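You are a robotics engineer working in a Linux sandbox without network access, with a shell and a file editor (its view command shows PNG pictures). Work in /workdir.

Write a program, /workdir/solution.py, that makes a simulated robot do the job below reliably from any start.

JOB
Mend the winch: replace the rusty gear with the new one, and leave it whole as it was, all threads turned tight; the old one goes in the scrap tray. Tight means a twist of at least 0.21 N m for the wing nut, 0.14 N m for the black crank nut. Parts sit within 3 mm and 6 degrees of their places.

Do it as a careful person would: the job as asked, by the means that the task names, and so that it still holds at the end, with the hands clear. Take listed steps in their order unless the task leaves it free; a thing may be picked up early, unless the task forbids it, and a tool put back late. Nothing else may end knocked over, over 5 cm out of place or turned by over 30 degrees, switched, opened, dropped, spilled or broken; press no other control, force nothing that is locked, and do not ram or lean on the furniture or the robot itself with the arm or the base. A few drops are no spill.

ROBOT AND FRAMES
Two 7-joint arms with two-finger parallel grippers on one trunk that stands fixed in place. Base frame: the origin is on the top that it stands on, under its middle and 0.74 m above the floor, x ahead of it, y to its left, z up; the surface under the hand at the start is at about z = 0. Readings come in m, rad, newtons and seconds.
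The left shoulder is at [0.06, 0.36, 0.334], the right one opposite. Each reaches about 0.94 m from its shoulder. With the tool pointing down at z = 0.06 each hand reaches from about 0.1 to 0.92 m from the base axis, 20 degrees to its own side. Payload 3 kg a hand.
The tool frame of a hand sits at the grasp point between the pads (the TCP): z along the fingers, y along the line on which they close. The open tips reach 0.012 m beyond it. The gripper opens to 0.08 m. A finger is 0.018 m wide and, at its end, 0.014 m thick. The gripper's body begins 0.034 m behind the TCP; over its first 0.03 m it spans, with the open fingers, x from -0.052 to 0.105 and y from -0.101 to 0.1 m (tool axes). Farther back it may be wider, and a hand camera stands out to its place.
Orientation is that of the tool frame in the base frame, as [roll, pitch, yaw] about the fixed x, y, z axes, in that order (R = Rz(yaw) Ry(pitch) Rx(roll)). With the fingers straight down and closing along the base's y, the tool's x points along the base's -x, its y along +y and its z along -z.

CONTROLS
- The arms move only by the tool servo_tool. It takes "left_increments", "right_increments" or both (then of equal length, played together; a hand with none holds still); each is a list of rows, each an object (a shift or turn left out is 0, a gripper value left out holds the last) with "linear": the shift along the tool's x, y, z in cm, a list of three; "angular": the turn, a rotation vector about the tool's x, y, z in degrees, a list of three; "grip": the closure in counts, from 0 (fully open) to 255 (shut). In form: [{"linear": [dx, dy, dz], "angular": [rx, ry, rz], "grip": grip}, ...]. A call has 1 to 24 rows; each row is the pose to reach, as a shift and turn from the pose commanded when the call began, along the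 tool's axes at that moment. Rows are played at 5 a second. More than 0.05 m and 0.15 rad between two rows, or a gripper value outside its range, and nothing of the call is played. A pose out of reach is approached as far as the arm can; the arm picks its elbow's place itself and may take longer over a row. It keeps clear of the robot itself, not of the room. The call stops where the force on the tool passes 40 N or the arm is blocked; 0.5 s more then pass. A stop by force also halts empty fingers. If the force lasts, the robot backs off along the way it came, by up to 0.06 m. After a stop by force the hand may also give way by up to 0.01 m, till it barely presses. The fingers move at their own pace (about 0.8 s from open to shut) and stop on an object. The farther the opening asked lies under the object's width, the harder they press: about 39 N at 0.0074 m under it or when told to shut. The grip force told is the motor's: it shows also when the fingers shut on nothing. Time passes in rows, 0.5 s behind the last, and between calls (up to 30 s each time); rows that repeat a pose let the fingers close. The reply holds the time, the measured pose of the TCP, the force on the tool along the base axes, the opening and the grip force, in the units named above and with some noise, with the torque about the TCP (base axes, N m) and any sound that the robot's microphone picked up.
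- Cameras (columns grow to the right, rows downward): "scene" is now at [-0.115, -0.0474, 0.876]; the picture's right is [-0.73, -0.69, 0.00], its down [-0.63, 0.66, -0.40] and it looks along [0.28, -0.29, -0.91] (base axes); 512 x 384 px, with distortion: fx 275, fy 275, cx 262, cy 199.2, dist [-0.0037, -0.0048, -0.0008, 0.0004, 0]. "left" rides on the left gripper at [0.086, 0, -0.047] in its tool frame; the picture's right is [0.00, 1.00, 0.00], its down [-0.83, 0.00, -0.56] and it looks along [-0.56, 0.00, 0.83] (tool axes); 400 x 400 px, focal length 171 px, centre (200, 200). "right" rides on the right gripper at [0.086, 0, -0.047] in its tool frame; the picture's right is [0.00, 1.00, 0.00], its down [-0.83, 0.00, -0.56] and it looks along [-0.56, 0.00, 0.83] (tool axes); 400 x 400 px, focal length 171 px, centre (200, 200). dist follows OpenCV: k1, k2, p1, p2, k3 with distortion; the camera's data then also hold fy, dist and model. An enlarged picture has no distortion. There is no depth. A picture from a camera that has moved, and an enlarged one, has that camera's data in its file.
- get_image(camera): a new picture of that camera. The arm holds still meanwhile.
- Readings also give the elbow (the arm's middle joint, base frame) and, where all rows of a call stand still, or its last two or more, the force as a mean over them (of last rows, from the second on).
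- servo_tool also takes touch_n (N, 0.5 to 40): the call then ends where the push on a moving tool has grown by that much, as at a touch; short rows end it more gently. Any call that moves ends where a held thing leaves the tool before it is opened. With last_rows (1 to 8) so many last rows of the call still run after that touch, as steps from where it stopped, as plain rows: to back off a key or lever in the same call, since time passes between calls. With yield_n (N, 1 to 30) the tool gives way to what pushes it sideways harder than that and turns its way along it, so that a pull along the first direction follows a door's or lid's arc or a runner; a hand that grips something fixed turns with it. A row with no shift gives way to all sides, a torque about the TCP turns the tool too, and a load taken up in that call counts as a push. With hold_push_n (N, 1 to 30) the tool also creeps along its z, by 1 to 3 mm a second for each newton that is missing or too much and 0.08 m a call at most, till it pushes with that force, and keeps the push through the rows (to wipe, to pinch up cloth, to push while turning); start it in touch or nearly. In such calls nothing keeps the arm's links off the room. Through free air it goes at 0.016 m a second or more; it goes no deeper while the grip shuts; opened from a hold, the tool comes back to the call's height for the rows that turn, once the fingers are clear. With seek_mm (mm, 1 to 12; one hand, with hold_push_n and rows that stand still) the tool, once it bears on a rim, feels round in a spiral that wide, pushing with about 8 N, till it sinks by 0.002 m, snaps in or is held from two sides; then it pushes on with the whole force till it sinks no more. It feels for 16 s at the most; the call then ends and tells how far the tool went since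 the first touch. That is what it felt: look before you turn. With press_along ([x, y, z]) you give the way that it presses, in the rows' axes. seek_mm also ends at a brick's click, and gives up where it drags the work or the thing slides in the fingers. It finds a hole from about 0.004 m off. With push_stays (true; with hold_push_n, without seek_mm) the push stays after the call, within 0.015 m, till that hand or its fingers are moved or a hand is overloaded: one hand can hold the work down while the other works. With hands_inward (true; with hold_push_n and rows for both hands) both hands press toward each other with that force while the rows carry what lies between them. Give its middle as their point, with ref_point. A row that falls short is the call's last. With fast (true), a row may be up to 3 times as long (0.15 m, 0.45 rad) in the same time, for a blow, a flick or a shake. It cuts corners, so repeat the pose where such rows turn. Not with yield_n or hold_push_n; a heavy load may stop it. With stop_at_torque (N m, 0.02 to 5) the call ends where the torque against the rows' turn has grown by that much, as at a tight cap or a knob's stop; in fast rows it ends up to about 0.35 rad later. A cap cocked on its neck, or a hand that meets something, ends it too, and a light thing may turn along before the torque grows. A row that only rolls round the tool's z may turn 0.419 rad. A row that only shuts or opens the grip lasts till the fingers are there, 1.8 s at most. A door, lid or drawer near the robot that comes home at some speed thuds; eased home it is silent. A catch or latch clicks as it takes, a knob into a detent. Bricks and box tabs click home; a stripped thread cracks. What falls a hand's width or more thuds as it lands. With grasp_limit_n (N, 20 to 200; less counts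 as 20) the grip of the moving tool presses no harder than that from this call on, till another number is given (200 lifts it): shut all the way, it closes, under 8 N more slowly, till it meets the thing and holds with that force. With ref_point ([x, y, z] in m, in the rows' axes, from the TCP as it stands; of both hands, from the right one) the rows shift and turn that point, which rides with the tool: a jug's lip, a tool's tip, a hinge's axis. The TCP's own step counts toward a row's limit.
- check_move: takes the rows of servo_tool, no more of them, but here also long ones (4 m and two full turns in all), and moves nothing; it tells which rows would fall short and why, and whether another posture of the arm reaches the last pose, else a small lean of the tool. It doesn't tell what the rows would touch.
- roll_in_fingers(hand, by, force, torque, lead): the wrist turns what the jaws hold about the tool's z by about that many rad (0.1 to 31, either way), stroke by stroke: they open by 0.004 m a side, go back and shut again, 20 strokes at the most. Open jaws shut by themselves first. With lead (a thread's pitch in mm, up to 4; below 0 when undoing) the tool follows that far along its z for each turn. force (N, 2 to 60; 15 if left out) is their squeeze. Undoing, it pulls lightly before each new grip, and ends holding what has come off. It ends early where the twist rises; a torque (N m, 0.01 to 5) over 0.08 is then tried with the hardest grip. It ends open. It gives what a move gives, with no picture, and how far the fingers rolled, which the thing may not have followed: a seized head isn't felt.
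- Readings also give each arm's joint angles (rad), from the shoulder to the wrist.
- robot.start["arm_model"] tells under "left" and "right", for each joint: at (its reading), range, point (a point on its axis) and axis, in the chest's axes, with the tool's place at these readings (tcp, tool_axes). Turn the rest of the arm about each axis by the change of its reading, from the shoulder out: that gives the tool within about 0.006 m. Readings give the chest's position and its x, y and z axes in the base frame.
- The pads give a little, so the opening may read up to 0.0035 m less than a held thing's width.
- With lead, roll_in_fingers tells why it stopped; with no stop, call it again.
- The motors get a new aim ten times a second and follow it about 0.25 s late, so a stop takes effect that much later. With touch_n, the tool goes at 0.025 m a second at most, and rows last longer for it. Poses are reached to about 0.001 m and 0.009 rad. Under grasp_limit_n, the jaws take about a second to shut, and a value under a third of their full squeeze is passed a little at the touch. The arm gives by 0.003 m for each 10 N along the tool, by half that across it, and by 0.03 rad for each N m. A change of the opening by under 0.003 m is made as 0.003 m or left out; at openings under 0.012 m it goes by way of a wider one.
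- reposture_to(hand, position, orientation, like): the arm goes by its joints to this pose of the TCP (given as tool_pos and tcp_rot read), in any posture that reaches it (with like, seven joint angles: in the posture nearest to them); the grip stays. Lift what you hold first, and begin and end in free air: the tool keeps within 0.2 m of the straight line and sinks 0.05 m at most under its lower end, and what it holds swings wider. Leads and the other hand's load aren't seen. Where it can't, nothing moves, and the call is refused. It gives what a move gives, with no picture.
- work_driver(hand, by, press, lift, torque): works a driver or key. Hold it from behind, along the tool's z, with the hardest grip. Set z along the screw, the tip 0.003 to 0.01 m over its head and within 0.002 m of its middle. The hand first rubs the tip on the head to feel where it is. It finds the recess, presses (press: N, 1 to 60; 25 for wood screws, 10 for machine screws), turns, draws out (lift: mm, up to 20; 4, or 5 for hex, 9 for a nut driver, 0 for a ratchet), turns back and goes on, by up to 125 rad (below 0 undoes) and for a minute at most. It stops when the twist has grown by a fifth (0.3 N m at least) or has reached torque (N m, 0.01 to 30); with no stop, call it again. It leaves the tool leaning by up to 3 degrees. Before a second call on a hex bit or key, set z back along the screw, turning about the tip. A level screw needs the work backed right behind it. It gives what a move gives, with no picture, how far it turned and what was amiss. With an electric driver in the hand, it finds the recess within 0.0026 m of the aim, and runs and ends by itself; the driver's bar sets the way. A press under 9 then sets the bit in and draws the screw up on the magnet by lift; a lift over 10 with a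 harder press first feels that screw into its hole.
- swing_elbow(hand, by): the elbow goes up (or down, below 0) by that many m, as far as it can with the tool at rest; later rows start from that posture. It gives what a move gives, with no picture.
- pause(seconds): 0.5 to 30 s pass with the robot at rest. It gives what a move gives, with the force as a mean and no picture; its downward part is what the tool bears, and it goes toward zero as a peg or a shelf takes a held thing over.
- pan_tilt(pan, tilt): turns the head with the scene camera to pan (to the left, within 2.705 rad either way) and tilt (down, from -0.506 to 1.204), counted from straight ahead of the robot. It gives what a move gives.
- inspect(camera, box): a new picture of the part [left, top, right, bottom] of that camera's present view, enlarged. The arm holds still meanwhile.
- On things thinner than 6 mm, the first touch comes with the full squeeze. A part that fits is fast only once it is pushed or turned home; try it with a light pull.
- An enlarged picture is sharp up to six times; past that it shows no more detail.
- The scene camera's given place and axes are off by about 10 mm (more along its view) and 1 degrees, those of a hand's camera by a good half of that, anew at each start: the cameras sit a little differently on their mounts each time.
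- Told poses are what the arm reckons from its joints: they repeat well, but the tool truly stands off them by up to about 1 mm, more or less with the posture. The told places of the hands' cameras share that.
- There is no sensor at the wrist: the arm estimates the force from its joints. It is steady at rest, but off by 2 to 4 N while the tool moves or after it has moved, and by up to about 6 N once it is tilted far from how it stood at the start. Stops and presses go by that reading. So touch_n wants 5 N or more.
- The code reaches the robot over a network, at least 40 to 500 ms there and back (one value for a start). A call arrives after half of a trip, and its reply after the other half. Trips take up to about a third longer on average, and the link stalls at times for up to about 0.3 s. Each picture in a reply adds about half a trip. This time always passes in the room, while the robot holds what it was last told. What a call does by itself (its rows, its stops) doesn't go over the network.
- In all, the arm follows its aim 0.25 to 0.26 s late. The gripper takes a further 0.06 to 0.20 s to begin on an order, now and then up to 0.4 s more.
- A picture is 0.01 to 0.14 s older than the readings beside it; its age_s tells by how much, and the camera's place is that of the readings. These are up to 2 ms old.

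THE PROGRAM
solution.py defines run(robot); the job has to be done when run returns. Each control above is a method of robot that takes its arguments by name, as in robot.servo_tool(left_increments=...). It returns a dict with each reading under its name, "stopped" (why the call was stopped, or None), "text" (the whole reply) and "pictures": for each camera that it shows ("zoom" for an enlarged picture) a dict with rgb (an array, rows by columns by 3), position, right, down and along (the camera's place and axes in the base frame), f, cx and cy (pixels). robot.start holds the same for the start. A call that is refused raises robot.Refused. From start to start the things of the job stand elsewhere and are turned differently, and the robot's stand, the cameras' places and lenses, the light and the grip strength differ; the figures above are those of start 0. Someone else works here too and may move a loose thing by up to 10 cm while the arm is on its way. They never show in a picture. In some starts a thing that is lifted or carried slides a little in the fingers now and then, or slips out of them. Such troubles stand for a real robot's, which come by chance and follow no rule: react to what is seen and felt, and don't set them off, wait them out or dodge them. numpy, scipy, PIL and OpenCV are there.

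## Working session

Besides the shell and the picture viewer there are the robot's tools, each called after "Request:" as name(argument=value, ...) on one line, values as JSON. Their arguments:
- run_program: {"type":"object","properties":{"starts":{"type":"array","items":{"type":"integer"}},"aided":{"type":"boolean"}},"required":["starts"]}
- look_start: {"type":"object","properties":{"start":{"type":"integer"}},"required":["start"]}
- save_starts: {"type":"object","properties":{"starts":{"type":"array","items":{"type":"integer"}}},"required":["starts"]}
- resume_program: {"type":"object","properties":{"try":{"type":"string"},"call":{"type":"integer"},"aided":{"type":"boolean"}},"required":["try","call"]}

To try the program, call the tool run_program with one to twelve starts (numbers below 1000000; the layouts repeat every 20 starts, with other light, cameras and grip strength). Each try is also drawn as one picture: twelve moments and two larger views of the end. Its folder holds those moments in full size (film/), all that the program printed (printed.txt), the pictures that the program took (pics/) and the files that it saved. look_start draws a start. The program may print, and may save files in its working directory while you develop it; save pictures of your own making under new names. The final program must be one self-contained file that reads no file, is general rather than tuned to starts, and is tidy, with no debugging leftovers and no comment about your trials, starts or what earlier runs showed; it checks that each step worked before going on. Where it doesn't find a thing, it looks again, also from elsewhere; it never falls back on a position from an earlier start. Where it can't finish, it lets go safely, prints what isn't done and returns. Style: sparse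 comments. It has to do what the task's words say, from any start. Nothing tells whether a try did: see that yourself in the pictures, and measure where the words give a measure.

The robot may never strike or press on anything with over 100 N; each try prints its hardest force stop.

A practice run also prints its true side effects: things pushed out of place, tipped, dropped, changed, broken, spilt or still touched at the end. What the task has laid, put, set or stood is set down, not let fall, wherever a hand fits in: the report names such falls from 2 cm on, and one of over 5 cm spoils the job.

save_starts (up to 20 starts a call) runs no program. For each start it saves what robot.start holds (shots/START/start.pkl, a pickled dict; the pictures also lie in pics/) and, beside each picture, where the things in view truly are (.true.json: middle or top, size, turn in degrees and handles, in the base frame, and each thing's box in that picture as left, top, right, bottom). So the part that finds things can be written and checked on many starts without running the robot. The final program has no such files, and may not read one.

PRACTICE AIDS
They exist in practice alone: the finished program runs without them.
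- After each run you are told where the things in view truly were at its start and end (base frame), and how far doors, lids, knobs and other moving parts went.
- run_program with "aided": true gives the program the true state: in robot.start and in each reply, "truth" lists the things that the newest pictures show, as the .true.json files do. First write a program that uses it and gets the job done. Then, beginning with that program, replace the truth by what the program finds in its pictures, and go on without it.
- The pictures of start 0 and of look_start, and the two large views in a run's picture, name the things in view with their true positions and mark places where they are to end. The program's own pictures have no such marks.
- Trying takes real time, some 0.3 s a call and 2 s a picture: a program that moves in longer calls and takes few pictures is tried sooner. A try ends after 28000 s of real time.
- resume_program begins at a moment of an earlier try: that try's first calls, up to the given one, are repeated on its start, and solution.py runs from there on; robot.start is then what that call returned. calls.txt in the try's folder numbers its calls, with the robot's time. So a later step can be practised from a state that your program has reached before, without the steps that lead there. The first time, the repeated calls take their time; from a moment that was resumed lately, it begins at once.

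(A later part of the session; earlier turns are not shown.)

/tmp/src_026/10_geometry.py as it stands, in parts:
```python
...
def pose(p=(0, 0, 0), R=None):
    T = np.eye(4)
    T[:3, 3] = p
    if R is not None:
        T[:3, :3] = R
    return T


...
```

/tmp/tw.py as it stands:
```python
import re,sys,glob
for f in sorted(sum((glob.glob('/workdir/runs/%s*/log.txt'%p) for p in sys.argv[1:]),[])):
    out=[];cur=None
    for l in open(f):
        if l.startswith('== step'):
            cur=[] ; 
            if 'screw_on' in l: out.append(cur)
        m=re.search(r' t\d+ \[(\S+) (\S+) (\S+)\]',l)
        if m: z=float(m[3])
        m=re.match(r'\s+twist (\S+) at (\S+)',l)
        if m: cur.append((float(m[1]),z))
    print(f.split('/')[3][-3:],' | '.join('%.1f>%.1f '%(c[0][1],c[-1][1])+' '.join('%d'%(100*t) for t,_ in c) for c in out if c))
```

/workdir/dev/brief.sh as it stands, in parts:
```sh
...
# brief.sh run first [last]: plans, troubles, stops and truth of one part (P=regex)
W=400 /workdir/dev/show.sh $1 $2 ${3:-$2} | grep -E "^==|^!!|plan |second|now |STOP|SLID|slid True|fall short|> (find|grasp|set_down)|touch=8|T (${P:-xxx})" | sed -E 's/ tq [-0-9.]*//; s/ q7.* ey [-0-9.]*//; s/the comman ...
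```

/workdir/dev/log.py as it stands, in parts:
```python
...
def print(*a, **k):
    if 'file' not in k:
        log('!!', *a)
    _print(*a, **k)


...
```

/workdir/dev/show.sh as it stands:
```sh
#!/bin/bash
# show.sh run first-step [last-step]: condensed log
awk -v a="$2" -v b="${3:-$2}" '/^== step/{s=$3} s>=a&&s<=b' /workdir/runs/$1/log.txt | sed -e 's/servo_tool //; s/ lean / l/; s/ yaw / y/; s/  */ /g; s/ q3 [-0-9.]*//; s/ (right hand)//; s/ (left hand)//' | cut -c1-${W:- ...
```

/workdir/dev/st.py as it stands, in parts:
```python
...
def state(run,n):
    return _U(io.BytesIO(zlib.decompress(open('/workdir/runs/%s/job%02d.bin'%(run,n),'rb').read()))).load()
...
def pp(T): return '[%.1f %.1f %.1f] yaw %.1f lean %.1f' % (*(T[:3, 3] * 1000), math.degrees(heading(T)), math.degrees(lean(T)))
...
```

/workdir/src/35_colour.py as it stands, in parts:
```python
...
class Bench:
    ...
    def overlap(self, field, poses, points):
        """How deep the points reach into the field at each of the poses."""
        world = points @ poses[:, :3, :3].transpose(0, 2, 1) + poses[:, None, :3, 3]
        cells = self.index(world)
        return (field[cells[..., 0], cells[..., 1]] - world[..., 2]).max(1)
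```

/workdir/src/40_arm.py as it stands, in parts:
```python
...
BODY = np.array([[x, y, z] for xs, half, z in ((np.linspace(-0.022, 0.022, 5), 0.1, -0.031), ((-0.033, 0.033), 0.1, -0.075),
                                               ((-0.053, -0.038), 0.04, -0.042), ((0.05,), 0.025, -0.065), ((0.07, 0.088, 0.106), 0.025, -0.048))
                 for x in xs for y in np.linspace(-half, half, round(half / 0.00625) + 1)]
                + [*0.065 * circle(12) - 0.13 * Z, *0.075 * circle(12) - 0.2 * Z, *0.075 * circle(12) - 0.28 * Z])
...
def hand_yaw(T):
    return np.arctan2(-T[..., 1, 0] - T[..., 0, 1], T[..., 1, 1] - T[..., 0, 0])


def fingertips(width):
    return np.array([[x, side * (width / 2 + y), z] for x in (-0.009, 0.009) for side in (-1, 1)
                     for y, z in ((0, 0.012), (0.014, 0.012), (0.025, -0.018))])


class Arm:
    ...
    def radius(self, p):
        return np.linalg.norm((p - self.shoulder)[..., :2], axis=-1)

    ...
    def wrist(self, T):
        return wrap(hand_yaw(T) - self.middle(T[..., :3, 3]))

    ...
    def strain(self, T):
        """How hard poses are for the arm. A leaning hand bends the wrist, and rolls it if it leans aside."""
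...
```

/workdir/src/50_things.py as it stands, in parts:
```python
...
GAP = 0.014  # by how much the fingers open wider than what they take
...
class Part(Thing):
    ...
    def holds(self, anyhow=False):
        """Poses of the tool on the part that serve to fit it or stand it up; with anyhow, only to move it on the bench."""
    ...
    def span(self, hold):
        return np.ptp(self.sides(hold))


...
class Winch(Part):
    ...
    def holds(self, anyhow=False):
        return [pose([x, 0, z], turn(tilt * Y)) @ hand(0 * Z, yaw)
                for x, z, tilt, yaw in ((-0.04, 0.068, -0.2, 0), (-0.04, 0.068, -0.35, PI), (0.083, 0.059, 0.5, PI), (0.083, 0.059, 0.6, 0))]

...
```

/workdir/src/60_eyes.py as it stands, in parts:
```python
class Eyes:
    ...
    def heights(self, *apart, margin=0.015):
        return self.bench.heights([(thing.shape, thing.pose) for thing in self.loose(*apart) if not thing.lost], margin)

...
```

Request:
run_program(starts=[221,228,229,230,231,232,233,235,237,239,238,224], aided=true)

```text
start 221: the program ran to its end; ended at 1298 s after 795 calls; force stops 0; side effects: none; picture: runs/049_start221/film.png
truly, at the start (base frame, m): winch frame middle [0.261, -0.226, 0.055], turned -57.0 degrees; new gear middle [0.308, -0.413, 0.044], turned 23.0 degrees; winch cover plate middle [0.261, -0.226, 0.06], turned -57.0 degrees; winch crank middle [0.307, -0.23, 0.106], turned -57.0 degrees; wing nut middle [0.22, -0.162, 0.067], turned -57.0 degrees; wing nut middle [0.303, -0.289, 0.067], turned -57.0 degrees; black crank nut middle [0.277, -0.25, 0.108], turned -57.0 degrees; rusty gear middle [0.277, -0.25, 0.056], turned -57.0 degrees; winch scrap top [0.237, -0.622, 0.004], turned -93.0 degrees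; leaflet middle [0.491, -0.352, 0.133], turned -85.0 degrees; scrap tray middle [0.237, -0.622, 0.018], turned -93.0 degrees; oil can middle [0.58, 0.13, 0.093], turned -75.0 degrees; wire brush middle [0.57, -0.77, 0.02], turned -98.0 degrees
truly, at the end (base frame, m): winch frame middle [0.259, -0.22, 0.055], turned -57.0 degrees; new gear middle [0.274, -0.244, 0.056], turned 61.0 degrees; winch cover plate middle [0.259, -0.22, 0.06], turned -57.0 degrees; winch crank middle [0.304, -0.226, 0.106], turned -59.0 degrees; wing nut middle [0.217, -0.156, 0.067], turned -57.0 degrees; wing nut middle [0.3, -0.284, 0.067], turned -62.0 degrees; black crank nut middle [0.274, -0.244, 0.108], turned -66.0 degrees; rusty gear middle [0.237, -0.623, 0.048], turned 147.0 degrees; scrap tray middle [0.237, -0.622, 0.018], turned -93.0 degrees; leaflet middle [0.491, -0.352, 0.133], turned -85.0 degrees; wire brush middle [0.57, -0.77, 0.02], turned -98.0 degrees
Trying again: the new gear slipped out of the fingers
The winch is mended.
steps 17

start 228: the program ran to its end; ended at 689 s after 357 calls; force stops 0; side effects: none; picture: runs/049_start228/film.png
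truly, at the start (base frame, m): winch frame middle [0.316, -0.208, 0.055], turned -95.0 degrees; new gear middle [0.185, -0.333, 0.044], turned 71.0 degrees; winch cover plate middle [0.316, -0.207, 0.06], turned -95.0 degrees; winch crank middle [0.349, -0.239, 0.106], turned -95.0 degrees; wing nut middle [0.322, -0.132, 0.067], turned -95.0 degrees; wing nut middle [0.309, -0.283, 0.067], turned -95.0 degrees; black crank nut middle [0.313, -0.236, 0.108], turned -95.0 degrees; winch scrap top [0.367, -0.605, 0.004], turned -118.0 degrees; scrap tray middle [0.367, -0.605, 0.018], turned -118.0 degrees; leaflet middle [0.528, -0.206, 0.133], turned -90.0 degrees; oil can middle [0.58, 0.18, 0.093], turned -75.0 degrees; wire brush middle [0.57, -0.72, 0.02], turned -98.0 degrees
truly, at the end (base frame, m): winch frame middle [0.315, -0.207, 0.055], turned -96.0 degrees; new gear middle [0.185, -0.333, 0.044], turned 71.0 degrees; winch cover plate middle [0.431, 0.14, 0.006], turned -60.0 degrees; winch crank middle [0.2, -0.137, 0.024], turned -121.0 degrees; wing nut middle [0.331, 0.08, 0.01], turned -90.0 degrees; wing nut middle [0.21, 0.041, 0.01], turned -120.0 degrees; black crank nut middle [0.29, -0.04, 0.008], turned -147.0 degrees; rusty gear middle [0.367, -0.605, 0.048], turned 151.0 degrees; winch scrap top [0.367, -0.605, 0.004], turned -118.0 degrees; scrap tray middle [0.367, -0.605, 0.018], turned -118.0 degrees; oil can middle [0.58, 0.18, 0.093], turned -75.0 degrees; wire brush middle [0.57, -0.72, 0.02], turned -98.0 degrees
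Stopped: there is no way to put the new gear aside. Not done: fit the new gear, fit the cover plate, fit the wing nut, fit the wing nut, fit the crank, fit the black nut, put the winch back, clear the hands.
steps 10

start 229: the program ran to its end; ended at 1356 s after 744 calls; force stops 0; side effects: none; picture: runs/049_start229/film.png
truly, at the start (base frame, m): winch frame middle [0.29, 0.096, 0.055], turned -83.0 degrees; new gear middle [0.148, 0.059, 0.044], turned -73.0 degrees; winch cover plate middle [0.29, 0.096, 0.06], turned -83.0 degrees; winch crank middle [0.329, 0.072, 0.106], turned -83.0 degrees; wing nut middle [0.28, 0.172, 0.067], turned -83.0 degrees; wing nut middle [0.3, 0.021, 0.067], turned -83.0 degrees; black crank nut middle [0.294, 0.067, 0.108], turned -83.0 degrees; winch scrap top [0.182, -0.165, 0.004], turned -3.0 degrees; leaflet middle [0.52, -0.038, 0.133], turned -86.0 degrees; oil can middle [0.58, 0.43, 0.093], turned -75.0 degrees; scrap tray middle [0.182, -0.165, 0.018], turned -3.0 degrees
truly, at the end (base frame, m): winch frame middle [0.29, 0.096, 0.055], turned -83.0 degrees; new gear middle [0.293, 0.068, 0.056], turned -81.0 degrees; winch cover plate middle [0.289, 0.097, 0.06], turned -83.0 degrees; winch crank middle [0.328, 0.073, 0.106], turned -82.0 degrees; wing nut middle [0.28, 0.172, 0.067], turned -13.0 degrees; wing nut middle [0.299, 0.021, 0.067], turned -20.0 degrees; black crank nut middle [0.293, 0.067, 0.108], turned -74.0 degrees; rusty gear middle [0.205, -0.151, 0.048], turned -64.0 degrees; winch scrap top [0.182, -0.165, 0.004], turned -3.0 degrees; wire brush middle [0.57, -0.47, 0.02], turned -98.0 degrees
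Trying again: the wing nut is not where it was
The winch is mended.
steps 17

start 230: the program ran to its end; ended at 1323 s after 693 calls; force stops 0; side effects: none; picture: runs/049_start230/film.png
truly, at the start (base frame, m): winch frame middle [0.34, 0.05, 0.055], turned -21.0 degrees; new gear middle [0.476, -0.262, 0.044], turned -30.0 degrees; winch cover plate middle [0.34, 0.05, 0.06], turned -21.0 degrees; winch crank middle [0.38, 0.073, 0.106], turned -21.0 degrees; wing nut middle [0.269, 0.078, 0.067], turned -21.0 degrees; wing nut middle [0.411, 0.023, 0.067], turned -21.0 degrees; black crank nut middle [0.367, 0.04, 0.108], turned -21.0 degrees; rusty gear middle [0.367, 0.04, 0.056], turned -21.0 degrees; winch scrap top [0.151, -0.19, 0.004], turned 154.0 degrees; oil can middle [0.63, 0.38, 0.093], turned -75.0 degrees; leaflet middle [0.601, 0.009, 0.133], turned -83.0 degrees; wire brush middle [0.62, -0.52, 0.02], turned -98.0 degrees
truly, at the end (base frame, m): winch frame middle [0.34, 0.049, 0.055], turned -22.0 degrees; new gear middle [0.366, 0.038, 0.056], turned -23.0 degrees; winch cover plate middle [0.34, 0.049, 0.06], turned -22.0 degrees; winch crank middle [0.38, 0.071, 0.106], turned -24.0 degrees; wing nut middle [0.269, 0.077, 0.067], turned -34.0 degrees; wing nut middle [0.411, 0.021, 0.067], turned -43.0 degrees; black crank nut middle [0.367, 0.038, 0.108], turned -21.0 degrees; rusty gear middle [0.158, -0.177, 0.048], turned -26.0 degrees; winch scrap top [0.151, -0.19, 0.004], turned 154.0 degrees; oil can middle [0.63, 0.38, 0.093], turned -75.0 degrees; wire brush middle [0.62, -0.52, 0.02], turned -98.0 degrees
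The winch is mended.
steps 17

start 231: the program ran to its end; ended at 1660 s after 840 calls; force stops 0; side effects: none; picture: runs/049_start231/film.png
truly, at the start (base frame, m): winch frame middle [0.236, 0.117, 0.055], turned -56.0 degrees; new gear middle [0.408, -0.019, 0.044], turned -113.0 degrees; winch cover plate middle [0.236, 0.117, 0.06], turned -56.0 degrees; winch crank middle [0.281, 0.113, 0.106], turned -56.0 degrees; wing nut middle [0.194, 0.181, 0.067], turned -56.0 degrees; black crank nut middle [0.252, 0.093, 0.108], turned -56.0 degrees; winch scrap top [0.233, -0.161, 0.004], turned -38.0 degrees; leaflet middle [0.592, -0.148, 0.133], turned -86.0 degrees; oil can middle [0.63, 0.38, 0.093], turned -75.0 degrees
truly, at the end (base frame, m): winch frame middle [0.237, 0.115, 0.055], turned -56.0 degrees; new gear middle [0.253, 0.091, 0.056], turned -118.0 degrees; winch cover plate middle [0.238, 0.115, 0.06], turned -56.0 degrees; winch crank middle [0.283, 0.109, 0.106], turned -59.0 degrees; wing nut middle [0.195, 0.178, 0.067], turned -131.0 degrees; wing nut middle [0.28, 0.052, 0.067], turned -28.0 degrees; black crank nut middle [0.253, 0.091, 0.108], turned -43.0 degrees; rusty gear middle [0.251, -0.138, 0.048], turned -69.0 degrees; winch scrap top [0.233, -0.161, 0.004], turned -38.0 degrees; oil can middle [0.63, 0.38, 0.093], turned -75.0 degrees; wire brush middle [0.62, -0.52, 0.02], turned -98.0 degrees
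Trying again: the wing nut did not catch the thread
The winch is mended.
steps 17

start 232: the program ran to its end; ended at 1208 s after 665 calls; force stops 0; side effects: none; picture: runs/049_start232/film.png
truly, at the start (base frame, m): winch frame middle [0.239, 0.015, 0.055], turned -75.0 degrees; new gear middle [0.397, -0.225, 0.044], turned 94.0 degrees; winch cover plate middle [0.239, 0.015, 0.06], turned -75.0 degrees; winch crank middle [0.281, -0.004, 0.106], turned -75.0 degrees; wing nut middle [0.22, 0.088, 0.067], turned -75.0 degrees; wing nut middle [0.259, -0.059, 0.067], turned -75.0 degrees; black crank nut middle [0.247, -0.013, 0.108], turned -75.0 degrees; winch scrap top [0.342, -0.468, 0.004], turned -58.0 degrees; oil can middle [0.63, 0.28, 0.093], turned -75.0 degrees; leaflet middle [0.59, -0.085, 0.133], turned -98.0 degrees; scrap tray middle [0.342, -0.468, 0.018], turned -58.0 degrees; wire brush middle [0.62, -0.62, 0.02], turned -98.0 degrees
truly, at the end (base frame, m): winch frame middle [0.239, 0.014, 0.055], turned -76.0 degrees; new gear middle [0.246, -0.014, 0.056], turned 163.0 degrees; winch cover plate middle [0.24, 0.014, 0.06], turned -76.0 degrees; winch crank middle [0.281, -0.007, 0.106], turned -78.0 degrees; wing nut middle [0.221, 0.088, 0.067], turned -14.0 degrees; wing nut middle [0.258, -0.06, 0.067], turned -14.0 degrees; black crank nut middle [0.246, -0.014, 0.108], turned -72.0 degrees; rusty gear middle [0.355, -0.461, 0.048], turned -177.0 degrees; winch scrap top [0.342, -0.468, 0.004], turned -58.0 degrees; scrap tray middle [0.342, -0.468, 0.018], turned -58.0 degrees; oil can middle [0.63, 0.28, 0.093], turned -75.0 degrees; wire brush middle [0.62, -0.62, 0.02], turned -98.0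 degrees
The winch is mended.
steps 17

start 233: the program ran to its end; ended at 564 s after 219 calls; force stops 0; side effects: none; picture: runs/049_start233/film.png
truly, at the start (base frame, m): winch frame middle [0.213, 0.085, 0.055], turned -80.0 degrees; new gear middle [0.339, 0.052, 0.044], turned -90.0 degrees; winch cover plate middle [0.213, 0.085, 0.06], turned -80.0 degrees; winch crank middle [0.253, 0.062, 0.106], turned -80.0 degrees; wing nut middle [0.201, 0.16, 0.067], turned -80.0 degrees; wing nut middle [0.226, 0.01, 0.067], turned -80.0 degrees; black crank nut middle [0.218, 0.056, 0.108], turned -80.0 degrees; winch scrap top [0.262, -0.136, 0.004], turned 72.0 degrees; oil can middle [0.63, 0.58, 0.093], turned -75.0 degrees; leaflet middle [0.501, 0.188, 0.133], turned -89.0 degrees; wire brush middle [0.62, -0.32, 0.02], turned -98.0 degrees; scrap tray middle [0.262, -0.136, 0.018], turned 72.0 degrees
truly, at the end (base frame, m): winch frame middle [0.213, 0.084, 0.055], turned -80.0 degrees; new gear middle [0.339, 0.052, 0.044], turned -90.0 degrees; winch cover plate middle [0.213, 0.084, 0.06], turned -80.0 degrees; winch crank middle [0.273, 0.148, 0.019], turned -30.0 degrees; wing nut middle [0.2, 0.159, 0.067], turned -80.0 degrees; wing nut middle [0.226, 0.009, 0.067], turned -80.0 degrees; black crank nut middle [0.291, 0.22, 0.008], turned -178.0 degrees; rusty gear middle [0.218, 0.055, 0.056], turned -79.0 degrees; winch scrap top [0.262, -0.136, 0.004], turned 72.0 degrees; scrap tray middle [0.262, -0.136, 0.018], turned 72.0 degrees; leaflet middle [0.501, 0.188, 0.133], turned -89.0 degrees; oil can middle [0.63, 0.58, 0.093], turned -75.0 degrees
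Trying again: the crank slipped out of the fingers
Stopped: the crank is lost. Not done: take the crank off, take the wing nut off, take the wing nut off, take the cover plate off, scrap the rusty gear, fit the new gear, fit the cover plate, fit the wing nut, fit the wing nut, fit the crank, fit the black nut, put the winch back, clear the hands.
steps 5

start 235: the program ran to its end; ended at 1248 s after 694 calls; force stops 0; side effects: none; picture: runs/049_start235/film.png
truly, at the start (base frame, m): winch frame middle [0.249, -0.122, 0.055], turned -87.0 degrees; new gear middle [0.415, -0.196, 0.044], turned 175.0 degrees; winch cover plate middle [0.249, -0.122, 0.06], turned -87.0 degrees; winch crank middle [0.286, -0.149, 0.106], turned -87.0 degrees; wing nut middle [0.245, -0.046, 0.067], turned -87.0 degrees; wing nut middle [0.254, -0.197, 0.067], turned -87.0 degrees; black crank nut middle [0.251, -0.151, 0.108], turned -87.0 degrees; winch scrap top [0.291, -0.532, 0.004], turned -129.0 degrees; scrap tray middle [0.291, -0.532, 0.018], turned -129.0 degrees; leaflet middle [0.608, -0.185, 0.133], turned -90.0 degrees; wire brush middle [0.62, -0.67, 0.02], turned -98.0 degrees; oil can middle [0.63, 0.23, 0.093], turned -75.0 degrees
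truly, at the end (base frame, m): winch frame middle [0.249, -0.122, 0.055], turned -87.0 degrees; new gear middle [0.251, -0.15, 0.056], turned 152.0 degrees; winch cover plate middle [0.25, -0.121, 0.06], turned -87.0 degrees; winch crank middle [0.286, -0.15, 0.106], turned -90.0 degrees; wing nut middle [0.245, -0.046, 0.067], turned -70.0 degrees; wing nut middle [0.253, -0.197, 0.067], turned -72.0 degrees; black crank nut middle [0.251, -0.15, 0.108], turned -85.0 degrees; rusty gear middle [0.304, -0.542, 0.048], turned -130.0 degrees; winch scrap top [0.291, -0.533, 0.004], turned -129.0 degrees; scrap tray middle [0.291, -0.533, 0.018], turned -129.0 degrees; oil can middle [0.63, 0.23, 0.093], turned -75.0 degrees; wire brush middle [0.62, -0.67, 0.02], turned -98.0 degrees
The winch is mended.
steps 17

start 237: the program ran to its end; ended at 1426 s after 758 calls; force stops 0; side effects: none; picture: runs/049_start237/film.png
truly, at the start (base frame, m): winch frame middle [0.297, 0.178, 0.055], turned -73.0 degrees; new gear middle [0.429, -0.031, 0.044], turned 134.0 degrees; winch cover plate middle [0.297, 0.178, 0.06], turned -73.0 degrees; winch crank middle [0.339, 0.161, 0.106], turned -73.0 degrees; wing nut middle [0.274, 0.251, 0.067], turned -73.0 degrees; wing nut middle [0.319, 0.106, 0.067], turned -73.0 degrees; black crank nut middle [0.305, 0.151, 0.108], turned -73.0 degrees; rusty gear middle [0.305, 0.151, 0.056], turned -73.0 degrees; winch scrap top [0.194, -0.086, 0.004], turned -137.0 degrees; leaflet middle [0.585, 0.08, 0.133], turned -86.0 degrees; oil can middle [0.63, 0.48, 0.093], turned -75.0 degrees
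truly, at the end (base frame, m): winch frame middle [0.298, 0.174, 0.055], turned -73.0 degrees; new gear middle [0.306, 0.146, 0.056], turned 167.0 degrees; winch cover plate middle [0.298, 0.173, 0.06], turned -73.0 degrees; winch crank middle [0.34, 0.155, 0.106], turned -75.0 degrees; wing nut middle [0.276, 0.246, 0.067], turned -24.0 degrees; wing nut middle [0.32, 0.101, 0.067], turned -36.0 degrees; black crank nut middle [0.307, 0.146, 0.108], turned -68.0 degrees; rusty gear middle [0.184, -0.075, 0.048], turned -47.0 degrees; winch scrap top [0.194, -0.086, 0.004], turned -137.0 degrees; wire brush middle [0.62, -0.42, 0.02], turned -98.0 degrees
Trying again: the wing nut is not where it was
Trying again: the fingers missed the wing nut
The winch is mended.
steps 17

start 239: the program ran to its end; ended at 965 s after 454 calls; force stops 2, the hardest at 40 N; side effects: none; picture: runs/049_start239/film.png
truly, at the start (base frame, m): winch frame middle [0.207, -0.067, 0.055], turned -148.0 degrees; new gear middle [0.327, -0.199, 0.044], turned -50.0 degrees; winch cover plate middle [0.207, -0.067, 0.06], turned -148.0 degrees; winch crank middle [0.201, -0.113, 0.106], turned -148.0 degrees; black crank nut middle [0.182, -0.083, 0.108], turned -148.0 degrees; winch scrap top [0.279, -0.416, 0.004], turned -48.0 degrees; leaflet middle [0.532, -0.236, 0.133], turned -94.0 degrees; oil can middle [0.58, 0.18, 0.093], turned -75.0 degrees; scrap tray middle [0.279, -0.416, 0.018], turned -48.0 degrees
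truly, at the end (base frame, m): winch frame middle [0.231, -0.064, 0.055], turned -149.0 degrees; new gear middle [0.206, -0.079, 0.056], turned -89.0 degrees; winch cover plate middle [0.23, -0.065, 0.06], turned -149.0 degrees; winch crank middle [0.404, 0.08, 0.024], turned -90.0 degrees; wing nut middle [0.493, 0.179, 0.01], turned -54.0 degrees; wing nut middle [0.329, 0.2, 0.01], turned -90.0 degrees; black crank nut middle [0.269, 0.1, 0.008], turned 154.0 degrees; rusty gear middle [0.29, -0.406, 0.048], turned -78.0 degrees; winch scrap top [0.279, -0.416, 0.004], turned -48.0 degrees; oil can middle [0.58, 0.18, 0.093], turned -75.0 degrees; scrap tray middle [0.279, -0.416, 0.018], turned -48.0 degrees; wire brush middle [0.57, -0.72, 0.02], turned -98.0 degrees
Trying again: the winch did not follow the hand
Trying again: the left arm fell short
Trying again: the left arm fell short
Trying again: the left arm fell short
Trying again: the wing nut is not where it was
Stopped: there is no way to put the wing nut aside. Not done: fit the wing nut, fit the wing nut, fit the crank, fit the black nut, put the winch back, clear the hands.
steps 12

start 238: the program ran to its end; ended at 787 s after 452 calls; force stops 0; side effects: none; picture: runs/049_start238/film.png
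truly, at the start (base frame, m): winch frame middle [0.121, -0.142, 0.055], turned -10.0 degrees; new gear middle [0.236, -0.359, 0.044], turned 143.0 degrees; winch cover plate middle [0.121, -0.142, 0.06], turned -10.0 degrees; winch crank middle [0.156, -0.113, 0.106], turned -10.0 degrees; black crank nut middle [0.15, -0.147, 0.108], turned -10.0 degrees; leaflet middle [0.413, -0.246, 0.133], turned -95.0 degrees; oil can middle [0.48, 0.13, 0.093], turned -75.0 degrees; wire brush middle [0.47, -0.77, 0.02], turned -98.0 degrees
truly, at the end (base frame, m): winch frame middle [0.243, 0.09, 0.055], turned 46.0 degrees; new gear middle [0.236, -0.359, 0.044], turned 143.0 degrees; winch cover plate middle [0.25, -0.739, 0.006], turned -30.0 degrees; winch crank middle [0.27, -0.046, 0.024], turned 0.0 degrees; wing nut middle [0.349, -0.679, 0.01], turned 0.0 degrees; black crank nut middle [0.21, -0.081, 0.008], turned -30.0 degrees; rusty gear middle [0.199, -0.566, 0.048], turned -143.0 degrees; winch scrap top [0.181, -0.545, 0.004], turned -83.0 degrees; scrap tray middle [0.181, -0.545, 0.018], turned -83.0 degrees; wire brush middle [0.47, -0.77, 0.02], turned -98.0 degrees; oil can middle [0.48, 0.13, 0.093], turned -75.0 degrees
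Trying again: the rusty gear slipped out of the fingers
Stopped: there is no way to put the new gear aside. Not done: fit the new gear, fit the cover plate, fit the wing nut, fit the wing nut, fit the crank, fit the black nut, put the winch back, clear the hands.
steps 10

start 224: the program ran to its end; ended at 1394 s after 742 calls; force stops 0; side effects: none; picture: runs/049_start224/film.png
truly, at the start (base frame, m): winch frame middle [0.263, 0.213, 0.055], turned -107.0 degrees; new gear middle [0.321, 0.057, 0.044], turned 31.0 degrees; winch cover plate middle [0.263, 0.213, 0.06], turned -107.0 degrees; winch crank middle [0.288, 0.175, 0.106], turned -107.0 degrees; wing nut middle [0.286, 0.286, 0.067], turned -107.0 degrees; black crank nut middle [0.254, 0.185, 0.108], turned -107.0 degrees; winch scrap top [0.263, -0.165, 0.004], turned -174.0 degrees; leaflet middle [0.473, 0.249, 0.133], turned -94.0 degrees; oil can middle [0.63, 0.58, 0.093], turned -75.0 degrees
truly, at the end (base frame, m): winch frame middle [0.25, 0.215, 0.055], turned -102.0 degrees; new gear middle [0.243, 0.187, 0.056], turned 76.0 degrees; winch cover plate middle [0.25, 0.216, 0.06], turned -102.0 degrees; winch crank middle [0.277, 0.177, 0.106], turned -105.0 degrees; wing nut middle [0.265, 0.289, 0.067], turned -15.0 degrees; wing nut middle [0.234, 0.14, 0.067], turned -13.0 degrees; black crank nut middle [0.244, 0.187, 0.108], turned -94.0 degrees; rusty gear middle [0.285, -0.147, 0.048], turned -114.0 degrees; winch scrap top [0.263, -0.165, 0.004], turned -174.0 degrees; wire brush middle [0.62, -0.32, 0.02], turned -98.0 degrees; scrap tray middle [0.263, -0.165, 0.018], turned -174.0 degrees; oil can middle [0.63, 0.58, 0.093], turned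 -75.0 degrees
The winch is mended.
steps 17
```

```bash
cd /workdir; python3 /tmp/tw.py 049 | cut -c1-170; W=230 dev/show.sh 049_start228 10 | grep -v '^ T' | head -20;  W=230 dev/show.sh 049_start238 10 | grep -v '^ T' | head -20; cat dev/st.py | head -60
```

```text
221 82.3>82.0 1 10 0 1 0 0 -2 46 | 82.1>81.7 4 13 14 0 27 32 0 0 0 30 59 | 116.2>116.3 21 10 11 13 15 24 21 28 28 15 40 56
224 82.9>82.1 2 1 3 13 20 34 28 -8 0 0 71 | 82.3>82.0 7 10 0 23 1 36 0 1 0 41 46 | 115.8>115.6 15 6 28 43
228 
229 82.6>82.0 4 10 0 3 23 28 1 1 1 40 61 | 82.6>82.5 3 8 0 2 21 32 0 0 0 33 60 | 115.7>115.7 14 26 45
230 83.8>83.1 1 3 -1 1 -2 1 1 2 1 1 49 | 82.9>82.5 10 0 0 -1 2 0 0 0 82 | 115.6>115.7 10 17 21 22 30 5 13 51
231 82.2>82.1 3 1 1 1 -2 4 2 3 1 10 -4 0 -2 0 0 0 1 3 1 6 22 22 9 13 35 0 0 0 0 41 44 | 82.2>81.9 1 1 -2 16 6 25 1 0 -1 3 56 | 115.8>115.9 11 13 59
232 82.6>82.1 -5 14 6 0 0 0 -1 60 | 82.5>81.8 4 9 11 18 5 15 26 25 33 43 | 115.9>115.4 11 18 24 15 25 18 10 23 31 48
233 
235 82.1>82.2 7 -1 -2 -1 21 1 1 1 0 -1 39 4 93 | 82.5>81.9 4 0 0 -1 -1 0 0 0 81 | 116.2>115.9 17 20 18 24 39 40 44
237 81.9>82.0 2 1 1 0 -1 40 86 | 82.5>82.0 3 1 0 0 0 0 0 -1 34 -6 82 | 115.9>115.7 -8 16 20 23 25 23 31 55
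238 
239 
== step 10 put_on new gear after call 309
 > choose new gear 
 #310 right=1 t670 [366.4 -605.4 134.7] y1.2 l0.3 f[ 2. 1. -2.] tq -0.16 w 30.8 q7 -0.69 q2 -0.05 ey -0.40
 #311 right=2 t672 [366.1 -604.7 178.2] y1.3 l0.3 f[ 1. -1. -1.] tq -0.16 w 30.8 q7 -0.67 q2 -0.19 ey -0.38
 #312 right=6 t674 [302.6 -611.9 329.8] y-0.5 l0.4 f[ 1. -0. -2.] tq -0.03 w 30.8 q7 -0.71 q2 -0.63 ey -0.30
 #313 check_move left_=21 left hand would fall short: row 9, 10, 11, 12, 13, 14 (row 9: the arm would meet the other arm; short by 0.085 m and 0.087 rad; another posture of the arm reach
 #314 check_move left_=21 left hand would fall short: row 9, 10, 11, 12, 13, 14, 15, 16, 17, 18, 19, 20 (row 9: the arm would meet the other arm; short by 0.085 m and 0.087 rad; another 
 #315 check_move left_=21 left hand would fall short: row 9, 10, 11, 12, 13, 14, 15, 16, 17, 18, 19, 20 (row 9: the arm would meet the other arm; short by 0.085 m and 0.192 rad; another 
 #316 check_move left_=21 left hand would fall short: row 9, 10, 11, 12, 13, 14, 15, 16, 17, 18, 19 (row 9: the arm would meet the other arm; short by 0.085 m and 0.192 rad; another post
 #317 check_move left_=21 left hand would fall short: row 8, 9, 10, 11, 12, 13, 14, 15, 16, 17 (row 8: the arm would meet the robot's body; short by 0.008 m and 0.017 rad; another postur
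 #318 check_move left_=21 left hand would fall short: row 8, 9, 10, 11, 12, 13, 14, 15 (row 8: the arm would meet the robot's body; short by 0.008 m and 0.017 rad; another posture of the
 plan None
 > park new gear 
 > choose new gear 
 #319 check_move left_=21 left hand would fall short: row 9, 10, 11, 12, 13, 14 (row 9: the arm would meet the other arm; short by 0.085 m and 0.087 rad; another posture of the arm reach
 #320 check_move left_=21 left hand would fall short: row 9, 10, 11, 12, 13, 14 (row 9: the arm would meet the other arm; short by 0.085 m and 0.087 rad; another posture of the arm reach
 #321 check_move left_=21 left hand would fall short: row 9, 10, 11, 12, 13, 14 (row 9: the arm would meet the other arm; short by 0.085 m and 0.192 rad; another posture of the arm reach
 #322 check_move left_=21 left hand would fall short: row 9, 10, 11, 12, 13, 14 (row 9: the arm would meet the other arm; short by 0.085 m and 0.192 rad; another posture of the arm reach
 #323 check_move left_=21 left hand would fall short: row 8, 9, 10, 11, 12, 13, 14, 15, 16, 17 (row 8: the arm would meet the robot's body; short by 0.008 m and 0.017 rad; another postur
 #324 check_move left_=21 left hand would fall short: row 8, 9, 10, 11, 12, 13, 14, 15, 16, 17 (row 8: the arm would meet the robot's body; short by 0.008 m and 0.017 rad; another postur
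== step 10 put_on new gear after call 395
 > choose new gear 
 #396 check_move right=21 right hand would fall short: row 6, 7, 8, 9, 10, 11, 12, 13, 14, 15, 16, 17, 18, 19, 20, 21 (row 6: joint 4 at its end (1 is at the shoulder); short by 0.03 m a
 #397 check_move right=21 right hand would fall short: row 6, 7, 8, 9, 10, 11, 12, 13, 14, 15, 16, 17, 18, 19, 20, 21 (row 6: joint 4 at its end (1 is at the shoulder); short by 0.03 m a
 #398 check_move right=21 right hand would fall short: row 6, 7, 8, 9, 10, 11, 12, 13, 14, 15, 16, 17, 18, 19, 20, 21 (row 6: joint 2, 4 at its end (1 is at the shoulder); short by 0.035
 #399 check_move right=21 right hand would fall short: row 6, 7, 8, 9, 10, 11, 12, 13, 14, 15, 16, 17, 18, 19, 20, 21 (row 6: joint 2, 4 at its end (1 is at the shoulder); short by 0.035
 #400 check_move right=21 right hand would fall short: row 5, 6, 7, 8, 9, 10, 11, 12, 13, 14, 15, 16, 17, 18, 19, 20, 21 (row 5: joint 4 at its end (1 is at the shoulder); short by 0.008
 #401 check_move right=21 right hand would fall short: row 5, 6, 7, 8, 9, 10, 11, 12, 13, 14, 15, 16, 17, 18, 19, 20, 21 (row 5: joint 4 at its end (1 is at the shoulder); short by 0.008
 #402 check_move right=21 right hand would fall short: row 6, 7, 8, 9, 10, 11, 12, 13, 14, 15, 16, 17, 18, 19, 20, 21 (row 6: joint 2, 4 at its end (1 is at the shoulder); short by 0.035
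 #403 check_move right=21 right hand would fall short: row 6, 7, 8, 9, 10, 11, 12, 13, 14, 15, 16, 17, 18, 19, 20, 21 (row 6: joint 2, 4 at its end (1 is at the shoulder); short by 0.035
 #404 check_move right=21 right hand would fall short: row 5, 6, 7, 8, 9, 10, 11, 12, 13, 14, 15, 16, 17, 18, 19, 20, 21 (row 5: joint 4 at its end (1 is at the shoulder); short by 0.031
 #405 check_move right=21 right hand would fall short: row 5, 6, 7, 8, 9, 10, 11, 12, 13, 14, 15, 16, 17, 18, 19, 20, 21 (row 5: joint 4 at its end (1 is at the shoulder); short by 0.031
 plan None
 > park new gear 
 > choose new gear 
 #406 right=1 t772 [198.1 -566.5 135.4] y-53.0 l18.7 f[-1. 0. -2.] tq 0.10 w 30.9 q7 0.00 q2 -0.32 ey -0.35
 #407 right=10 t774 [303.8 -610.6 330.4] y-0.7 l0.2 f[-0. 0. -3.] tq 0.11 w 30.9 q7 -0.70 q2 -0.63 ey -0.30
 #408 check_move left_=21 left hand would fall short: row 9, 10, 11, 12 (row 9: the arm would meet the other arm; short by 0.09 m and 0.07 rad; another posture of the arm reaches the las
 #409 check_move left_=21 left hand would fall short: row 9, 10, 11, 12, 13, 14, 15, 16, 17 (row 9: the arm would meet the other arm; short by 0.09 m and 0.07 rad; another posture of the
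 #410 check_move left_=21 left hand would fall short: row 9, 10, 11, 12, 13, 14, 15, 16, 17 (row 9: the arm would meet the other arm; short by 0.08 m and 0.052 rad; another posture of th
import glob,json,sys,os,pickle,zlib,io
for _f in sorted(glob.glob('/workdir/src/*.py')):
    exec(compile(open(_f).read(),_f,'exec'),globals())
np.set_printoptions(precision=4,suppress=True,linewidth=200)
class _U(pickle.Unpickler):
    def persistent_load(self,n): return globals()[n]
def state(run,n):
    return _U(io.BytesIO(zlib.decompress(open('/workdir/runs/%s/job%02d.bin'%(run,n),'rb').read()))).load()
def loadpic(f):
    f=f.replace('.png','').replace('.json','')
    if not f.startswith('/'): f='/workdir/runs/'+f
    p=json.load(open(f+'.json')); p={k:(np.array(v) if isinstance(v,list) else v) for k,v in p.items()}
    p['rgb']=cv2.imread(f+'.png')[:,:,::-1].copy(); p['name']=f
    return p
def sheet(ims,cols,out='/tmp/m.png'):
    h=max(i.shape[0] for i in ims); w=max(i.shape[1] for i in ims)
    M=np.zeros((h*((len(ims)+cols-1)//cols),w*cols,3),np.uint8)
    for k,i in enumerate(ims): M[(k//cols)*h:(k//cols)*h+i.shape[0],(k%cols)*w:(k%cols)*w+i.shape[1]]=i
    cv2.imwrite(out,M[:,:,::-1])
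def draw(v,items,sc=2,col=(0,255,0)):
    im=cv2.resize(v.rgb,None,fx=sc,fy=sc,interpolation=cv2.INTER_CUBIC)
    im=(255*(im/255.)**0.7).astype(np.uint8)
    for k,(s,T) in enumerate(items):
        _,uv,n=v.visible(s,T,[o for j,o in enumerate(items) if j!=k])
        for u in uv: cv2.circle(im,(int((u[0]*sc-.5)*16),int((u[1]*sc-.5)*16)),16,col,-1,cv2.LINE_AA,4)
    return im
def pp(T): return '[%.1f %.1f %.1f] yaw %.1f lean %.1f' % (*(T[:3, 3] * 1000), math.degrees(heading(T)), math.degrees(lean(T)))
import re
def pictures(run):
    """call number -> (file, side, width, step)"""
    files=sorted((f for f in glob.glob('/workdir/runs/%s/pics/*.png'%run) if not os.path.basename(f).startswith('000')),key=lambda f:int(os.path.basename(f).split('_')[0]))
    out={}; at={}; w={'left':.08,'right':.08}; step=0; calls=[]
    for l in open('/workdir/runs/%s/log.txt'%run):
        if l.startswith('== step'): step=int(l.split()[2])
        m=re.match(r'  #(\d+) (\w+) (\w+)=(\w+)',l)
        if not m: continue
        if m[2]=='servo_tool':
            x=re.search(r' w ([-\d.]+)',l)
            if x: w[m[3].strip('_')]=float(x[1])/1000
            x=re.search(r' t\d+ \[(.*?)\]',l)
            if x: at[m[3].strip('_')]=np.array(x[1].split(),float)/1000
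        if m[2] in('inspect','get_image'): calls.append((int(m[1]),m[4],w.get(m[4]),step,at.get(m[4])))
    for f,c in zip(files[len(files)-len(calls):],calls): out[c[0]]=(f,)+c[1:]
    return out
def last_state(run):
    return state(run,int(sorted(glob.glob('/workdir/runs/%s/job*.bin'%run))[-1][-6:-4]))
def getview(run,call,job=None):
    f,side,w,step,at=pictures(run)[call]; job=job or last_state(run)
    return View(loadpic(f),[a for a in job.arms if a.side==side][0].mount,w,at)
Shape.roughness=0.00025
def rectify(v,T,a,b,px=0.0001,grid=0.005):
    xs=np.arange(a[0],a[1],px); ys=np.arange(b[0],b[1],px)
    P=np.stack(np.broadcast_arrays(xs[None],ys[:,None],0*xs[None]),-1)
    im=sample(v.rgb,v.project(apply(T,P))); im=(255*(im/255.)**0.6).astype(np.uint8); o=im.copy()
    for k in range(-100,100):
        x=int((k*grid-a[0])/px); y=int((k*grid-b[0])/px)
        cv2.line(o,(x,0),(x,len(ys)),(0,255,0) if k else (255,0,0),1); cv2.line(o,(0,y),(len(xs),y),(0,255,0) if k else (255,0,0),1)
    im=cv2.addWeighted(im,0.75,o,0.25,0)
    for k in range(-100,100,2):
        x=int((k*grid-a[0])/px); y=int((k*grid-b[0])/px)
```

```bash
cd /workdir; ls -d runs/*start{8,28,48,68,88,108,128,148,18,38,138,158,178} 2>/dev/null | tr '\n' ' '; echo; for r in runs/*start128 runs/*start178 runs/*start158; do echo $r; awk '/^== step/{s=$3} s==10' $r/log.txt | grep 'plan \|> grasp\|!!' | head -5 | cut -c1-140; done; W=120 dev/show.sh 049_start228 10 | grep -v '^ T' | sed 's/hand would fall short: row[0-9, ]*//' | awk '{$1="";print}' | cut -c1-100 | uniq -c | tail -22
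```

```text
runs/015_start18 runs/017_start18 runs/017_start8 runs/021_start18 runs/030_start138 runs/031_start128 runs/031_start138 runs/034_start158 runs/035_start178 
runs/031_start128
     plan None
     plan None
     plan ('left', '[0.0 0.0 87.9] yaw 150.0 lean 31.5', '[210.0 -80.0 0.0] yaw 90.0 lean 0.0')
   > grasp left new gear 
     plan ('left', '[0.0 0.0 85.0] yaw 150.0 lean 0.0', '[313.8 -236.1 12.0] yaw 85.1 lean 0.0')
runs/035_start178
     plan None
     plan None
     plan ('left', '[0.0 0.0 87.9] yaw -150.0 lean 31.5', '[250.0 -120.0 0.0] yaw 30.0 lean 0.0')
   > grasp left new gear 
     plan ('right', '[0.0 0.0 85.0] yaw 90.0 lean 0.0', '[290.4 72.1 12.0] yaw 34.2 lean 0.0')
runs/034_start158
      6  check_move right=21 right
      1  None
      1  choose new gear
      2  check_move left_=21 left (row 9: the arm would meet the other arm; short by 0.023
      2  check_move left_=21 left (row 9: the arm would meet the other arm; short by 0.025
      2  check_move left_=21 left (row 9: the arm would meet the other arm; short by 0
      1  check_move left_=21 left (row 9: the arm would meet the other arm; short
      1  check_move left_=21 left (row 9: the arm would meet the other arm; short by 0
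      2  check_move left_=21 left (row 9: the
      2  check_move left_=21 left (row 9: the arm
      2  check_move right=21 right (r
      2  check_move right=21 right (row 8:
      4  check_move left_=21 left (row 9: the arm would meet the other arm
      2  check_move right=21 right
      2  check_move left_=21 left (row 9: the arm would meet the other arm; short by 0
      1  check_move right=21 right
      1  None
      1  give_up
      1  right=1 t688 [302.8 -611.9 329.5] y-1.0 l0.4 f[ 1. -1. -1.] tq -0.02 w 44.9 q7 -0.70 q2 -0.63 ey -0
      1  left_=1 t689 [406.7 412.2 329.5] y-36.4 l0.1 f[0. 1. 0.] tq -0.13 w 44.9 q7 -0.64 q2 -0.64 ey 0.40
      1  Stopped: there is no way to put the new gear aside. Not done: fit the new gear, fit the cover plate
      1  steps 10
```

```bash
cd /workdir; awk '/^== step/{s=$3} s==10' runs/031_start128/log.txt | grep -v '  T ' | sed 's/hand would fall short: row[0-9, ]*//; s/servo_tool //' | awk '/> park/{p=1} p' | cut -c1-165 | tail -n +1 | awk '/> grasp/{g++} g<2' | tail -32 | head -24; cat > /tmp/o.py <<'E'
import sys; sys.path.insert(0,'/workdir/dev')
from st import *
job=state(sys.argv[1],int(sys.argv[2]))
part=job.new
print(pp(part.pose))
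fields=[job.heights(part, margin=m) for m in (0.015,0.005,0)]
for hold in part.holds(True):
    start=part.pose@hold; opening=part.span(hold)+GAP
    cramped, blocked = (max(0, job.bench.overlap(wide, start[None], BODY)[0], job.bench.overlap(near, start[None], fingertips(opening))[0]) for wide, near in zip(fields, fields[1:]))
    s=[a.strain(start) for a in job.arms]
    if min(s)<.2: print('way',start[:3,2].round(2),'yaw %.0f'%math.degrees(hand_yaw(start)),'cr %.3f bl %.3f'%(cramped,blocked),'R %.3f L %.3f'%tuple(s), 'wrist %.1f %.1f'%tuple(a.wrist(start) for a in job.arms), 'rad R %.3f'%job.arms[0].radius(start[:3,3]-0.2*start[:3,2]))
E
python3 /tmp/o.py 049_start228 10
```

```text
   > choose new gear    
  #333 check_move left_=21 left (row 9: the arm would meet the other arm; short by 0.046 m and 0.052 rad; another posture of the arm reaches the last 
  #334 check_move left_=21 left (row 9: the arm would meet the other arm; short by 0.046 m and 0.052 rad; another posture of the arm reaches the last 
  #335 check_move left_=21 every row is in reach
     plan ('left', '[0.0 0.0 87.9] yaw 150.0 lean 31.5', '[210.0 -80.0 0.0] yaw 90.0 lean 0.0')
   > grasp left new gear 
  #336 left_=24 t693 [234.7 -167.6 135.7] yaw -168.9 lean 24.8 f[ 0.  2. -2.] tq 0.14 w 31.0 q3 -0.68 q7 -2.40 q2 0.48 ey 0.15
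  #337 left_=6 t696 [185.2 -336.5 136.8] yaw 167.9 lean 31.5 f[-0.  2. -2.] tq 0.13 w 31.0 q3 0.59 q7 -2.04 q2 1.00 ey 0.10
  #338 swing_elbow hand=left by=0.2 t698 [185.2 -336.8 136.5] yaw 167.9 lean 31.5 f[ 1.  1. -1.] tq 0.03 w 31.0 q3 0.59 q7 -2.04 q2 1.00 ey 0.10
  #340 inspect camer=left box=[106, 47, 303, 244]
     match n228 [185.9 -333.0 -0.0] yaw 10.8 lean 0.0 q 0.76 (0.1s)
  #341 left_=1 t701 [185.6 -333.0 136.8] yaw 160.9 lean 31.5 f[-2.  0. -1.] tq 0.11 w 31.0 q3 0.60 q7 -2.13 q2 1.03 ey 0.09
  #342 left_=10 touch=8 t706 [185.1 -333.0 89.3] yaw 160.9 lean 31.5 f[-0.  1.  0.] tq 0.35 w 31.0 q3 1.65 q7 -1.76 q2 1.72 ey 0.11
  #343 left_=1 t707 [185.2 -333.1 89.5] yaw 160.9 lean 31.5 f[-0.  1.  1.] tq 0.35 w 16.7 q3 1.65 q7 -1.76 q2 1.72 ey 0.11
   > lift left new gear
  #344 left_=4 touch=12 t709 [185.6 -333.3 108.7] yaw 161.0 lean 31.5 f[ 0.  2. -5.] tq 0.10 w 16.7 q3 1.55 q7 -1.77 q2 1.62 ey 0.11
   > set_down left 
  #345 left_=13 t712 [209.4 -80.0 118.6] yaw -119.6 lean 31.9 f[-1.  0. -4.] tq 0.17 w 16.7 q3 1.25 q7 -0.13 q2 1.13 ey 0.42
  #346 swing_elbow hand=left by=0.2 t716 [209.1 -80.7 118.8] yaw -119.9 lean 31.5 f[-1.  2. -2.] tq 0.02 w 16.7 q3 1.25 q7 -1.58 q2 0.49 ey 0.30
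   > trace_held left
  #348 inspect camer=left box=[84, 97, 324, 337]
     nominal q 0.64 [209.6 -80.0 28.9] yaw 90.2 lean 0.2
     match n228 [209.1 -80.7 29.0] yaw 90.2 lean 0.2 q 0.67 (0.2s)
     hold [-0.5 0.3 89.5] yaw 150.0 lean 31.5 slid False change [-0. -0. -0.] [0. 0. 0.] world [209.6 -80.1 29.3] yaw 90.2 lean 0.1
[184.6 -331.9 -0.0] yaw 11.0 lean 0.0
way [ 0. -0. -1.] yaw 41 cr 0.000 bl 0.000 R 0.184 L 0.316 wrist -0.3 2.9 rad R 0.128
way [-0.24 -0.21 -0.95] yaw 41 cr 0.000 bl 0.000 R 0.123 L 0.195 wrist -0.3 2.9 rad R 0.187
way [-0.43 -0.37 -0.83] yaw 41 cr 0.000 bl 0.000 R 0.077 L 0.087 wrist -0.3 2.9 rad R 0.233
way [ 0. -0. -1.] yaw 101 cr 0.021 bl 0.003 R 0.184 L 0.206 wrist 0.8 -2.3 rad R 0.128
way [ 0.06 -0.32 -0.95] yaw 101 cr 0.028 bl 0.010 R 0.192 L 0.187 wrist 0.8 -2.3 rad R 0.145
way [ 0.11 -0.55 -0.83] yaw 101 cr 0.036 bl 0.018 R 0.184 L 0.155 wrist 0.8 -2.3 rad R 0.173
way [-0.1   0.51 -0.85] yaw 101 cr 0.011 bl 0.000 R 0.198 L 0.239 wrist 0.8 -2.3 rad R 0.163
way [ 0. -0. -1.] yaw 161 cr 0.000 bl 0.000 R 0.184 L 0.137 wrist 1.8 -1.3 rad R 0.128
way [ 0.31 -0.11 -0.95] yaw 161 cr 0.000 bl 0.000 R 0.312 L 0.185 wrist 1.8 -1.3 rad R 0.080
way [-0.31  0.11 -0.95] yaw 161 cr 0.000 bl 0.000 R 0.171 L 0.079 wrist 1.8 -1.3 rad R 0.186
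way [ 0.53 -0.18 -0.83] yaw 161 cr 0.004 bl 0.000 R 0.385 L 0.198 wrist 1.8 -1.3 rad R 0.067
way [-0.49  0.17 -0.85] yaw 161 cr 0.000 bl 0.000 R 0.116 L 0.061 wrist 1.8 -1.3 rad R 0.223
way [ 0. -0. -1.] yaw -139 cr 0.000 bl 0.000 R 0.354 L 0.137 wrist 2.8 -0.2 rad R 0.128
way [ 0.24  0.21 -0.95] yaw -139 cr 0.000 bl 0.000 R 0.577 L 0.188 wrist 2.8 -0.2 rad R 0.077
way [-0.24 -0.21 -0.95] yaw -139 cr 0.000 bl 0.000 R 0.217 L 0.078 wrist 2.8 -0.2 rad R 0.187
way [-0.39 -0.34 -0.85] yaw -139 cr 0.000 bl 0.000 R 0.194 L 0.040 wrist 2.8 -0.2 rad R 0.225
way [ 0. -0. -1.] yaw -79 cr 0.021 bl 0.003 R 0.261 L 0.137 wrist -2.4 0.8 rad R 0.128
way [-0.06  0.32 -0.95] yaw -79 cr 0.010 bl 0.000 R 0.200 L 0.151 wrist -2.4 0.8 rad R 0.141
way [ 0.06 -0.32 -0.95] yaw -79 cr 0.028 bl 0.010 R 0.412 L 0.120 wrist -2.4 0.8 rad R 0.145
way [-0.11  0.55 -0.83] yaw -79 cr 0.012 bl 0.000 R 0.197 L 0.173 wrist -2.4 0.8 rad R 0.168
way [ 0.1  -0.51 -0.85] yaw -79 cr 0.034 bl 0.016 R 0.432 L 0.098 wrist -2.4 0.8 rad R 0.167
way [ 0. -0. -1.] yaw -19 cr 0.012 bl 0.000 R 0.184 L 0.137 wrist -1.3 1.8 rad R 0.128
way [-0.31  0.11 -0.95] yaw -19 cr 0.000 bl 0.000 R 0.124 L 0.079 wrist -1.3 1.8 rad R 0.186
way [-0.53  0.18 -0.83] yaw -19 cr 0.000 bl 0.000 R 0.078 L 0.058 wrist -1.3 1.8 rad R 0.232
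```

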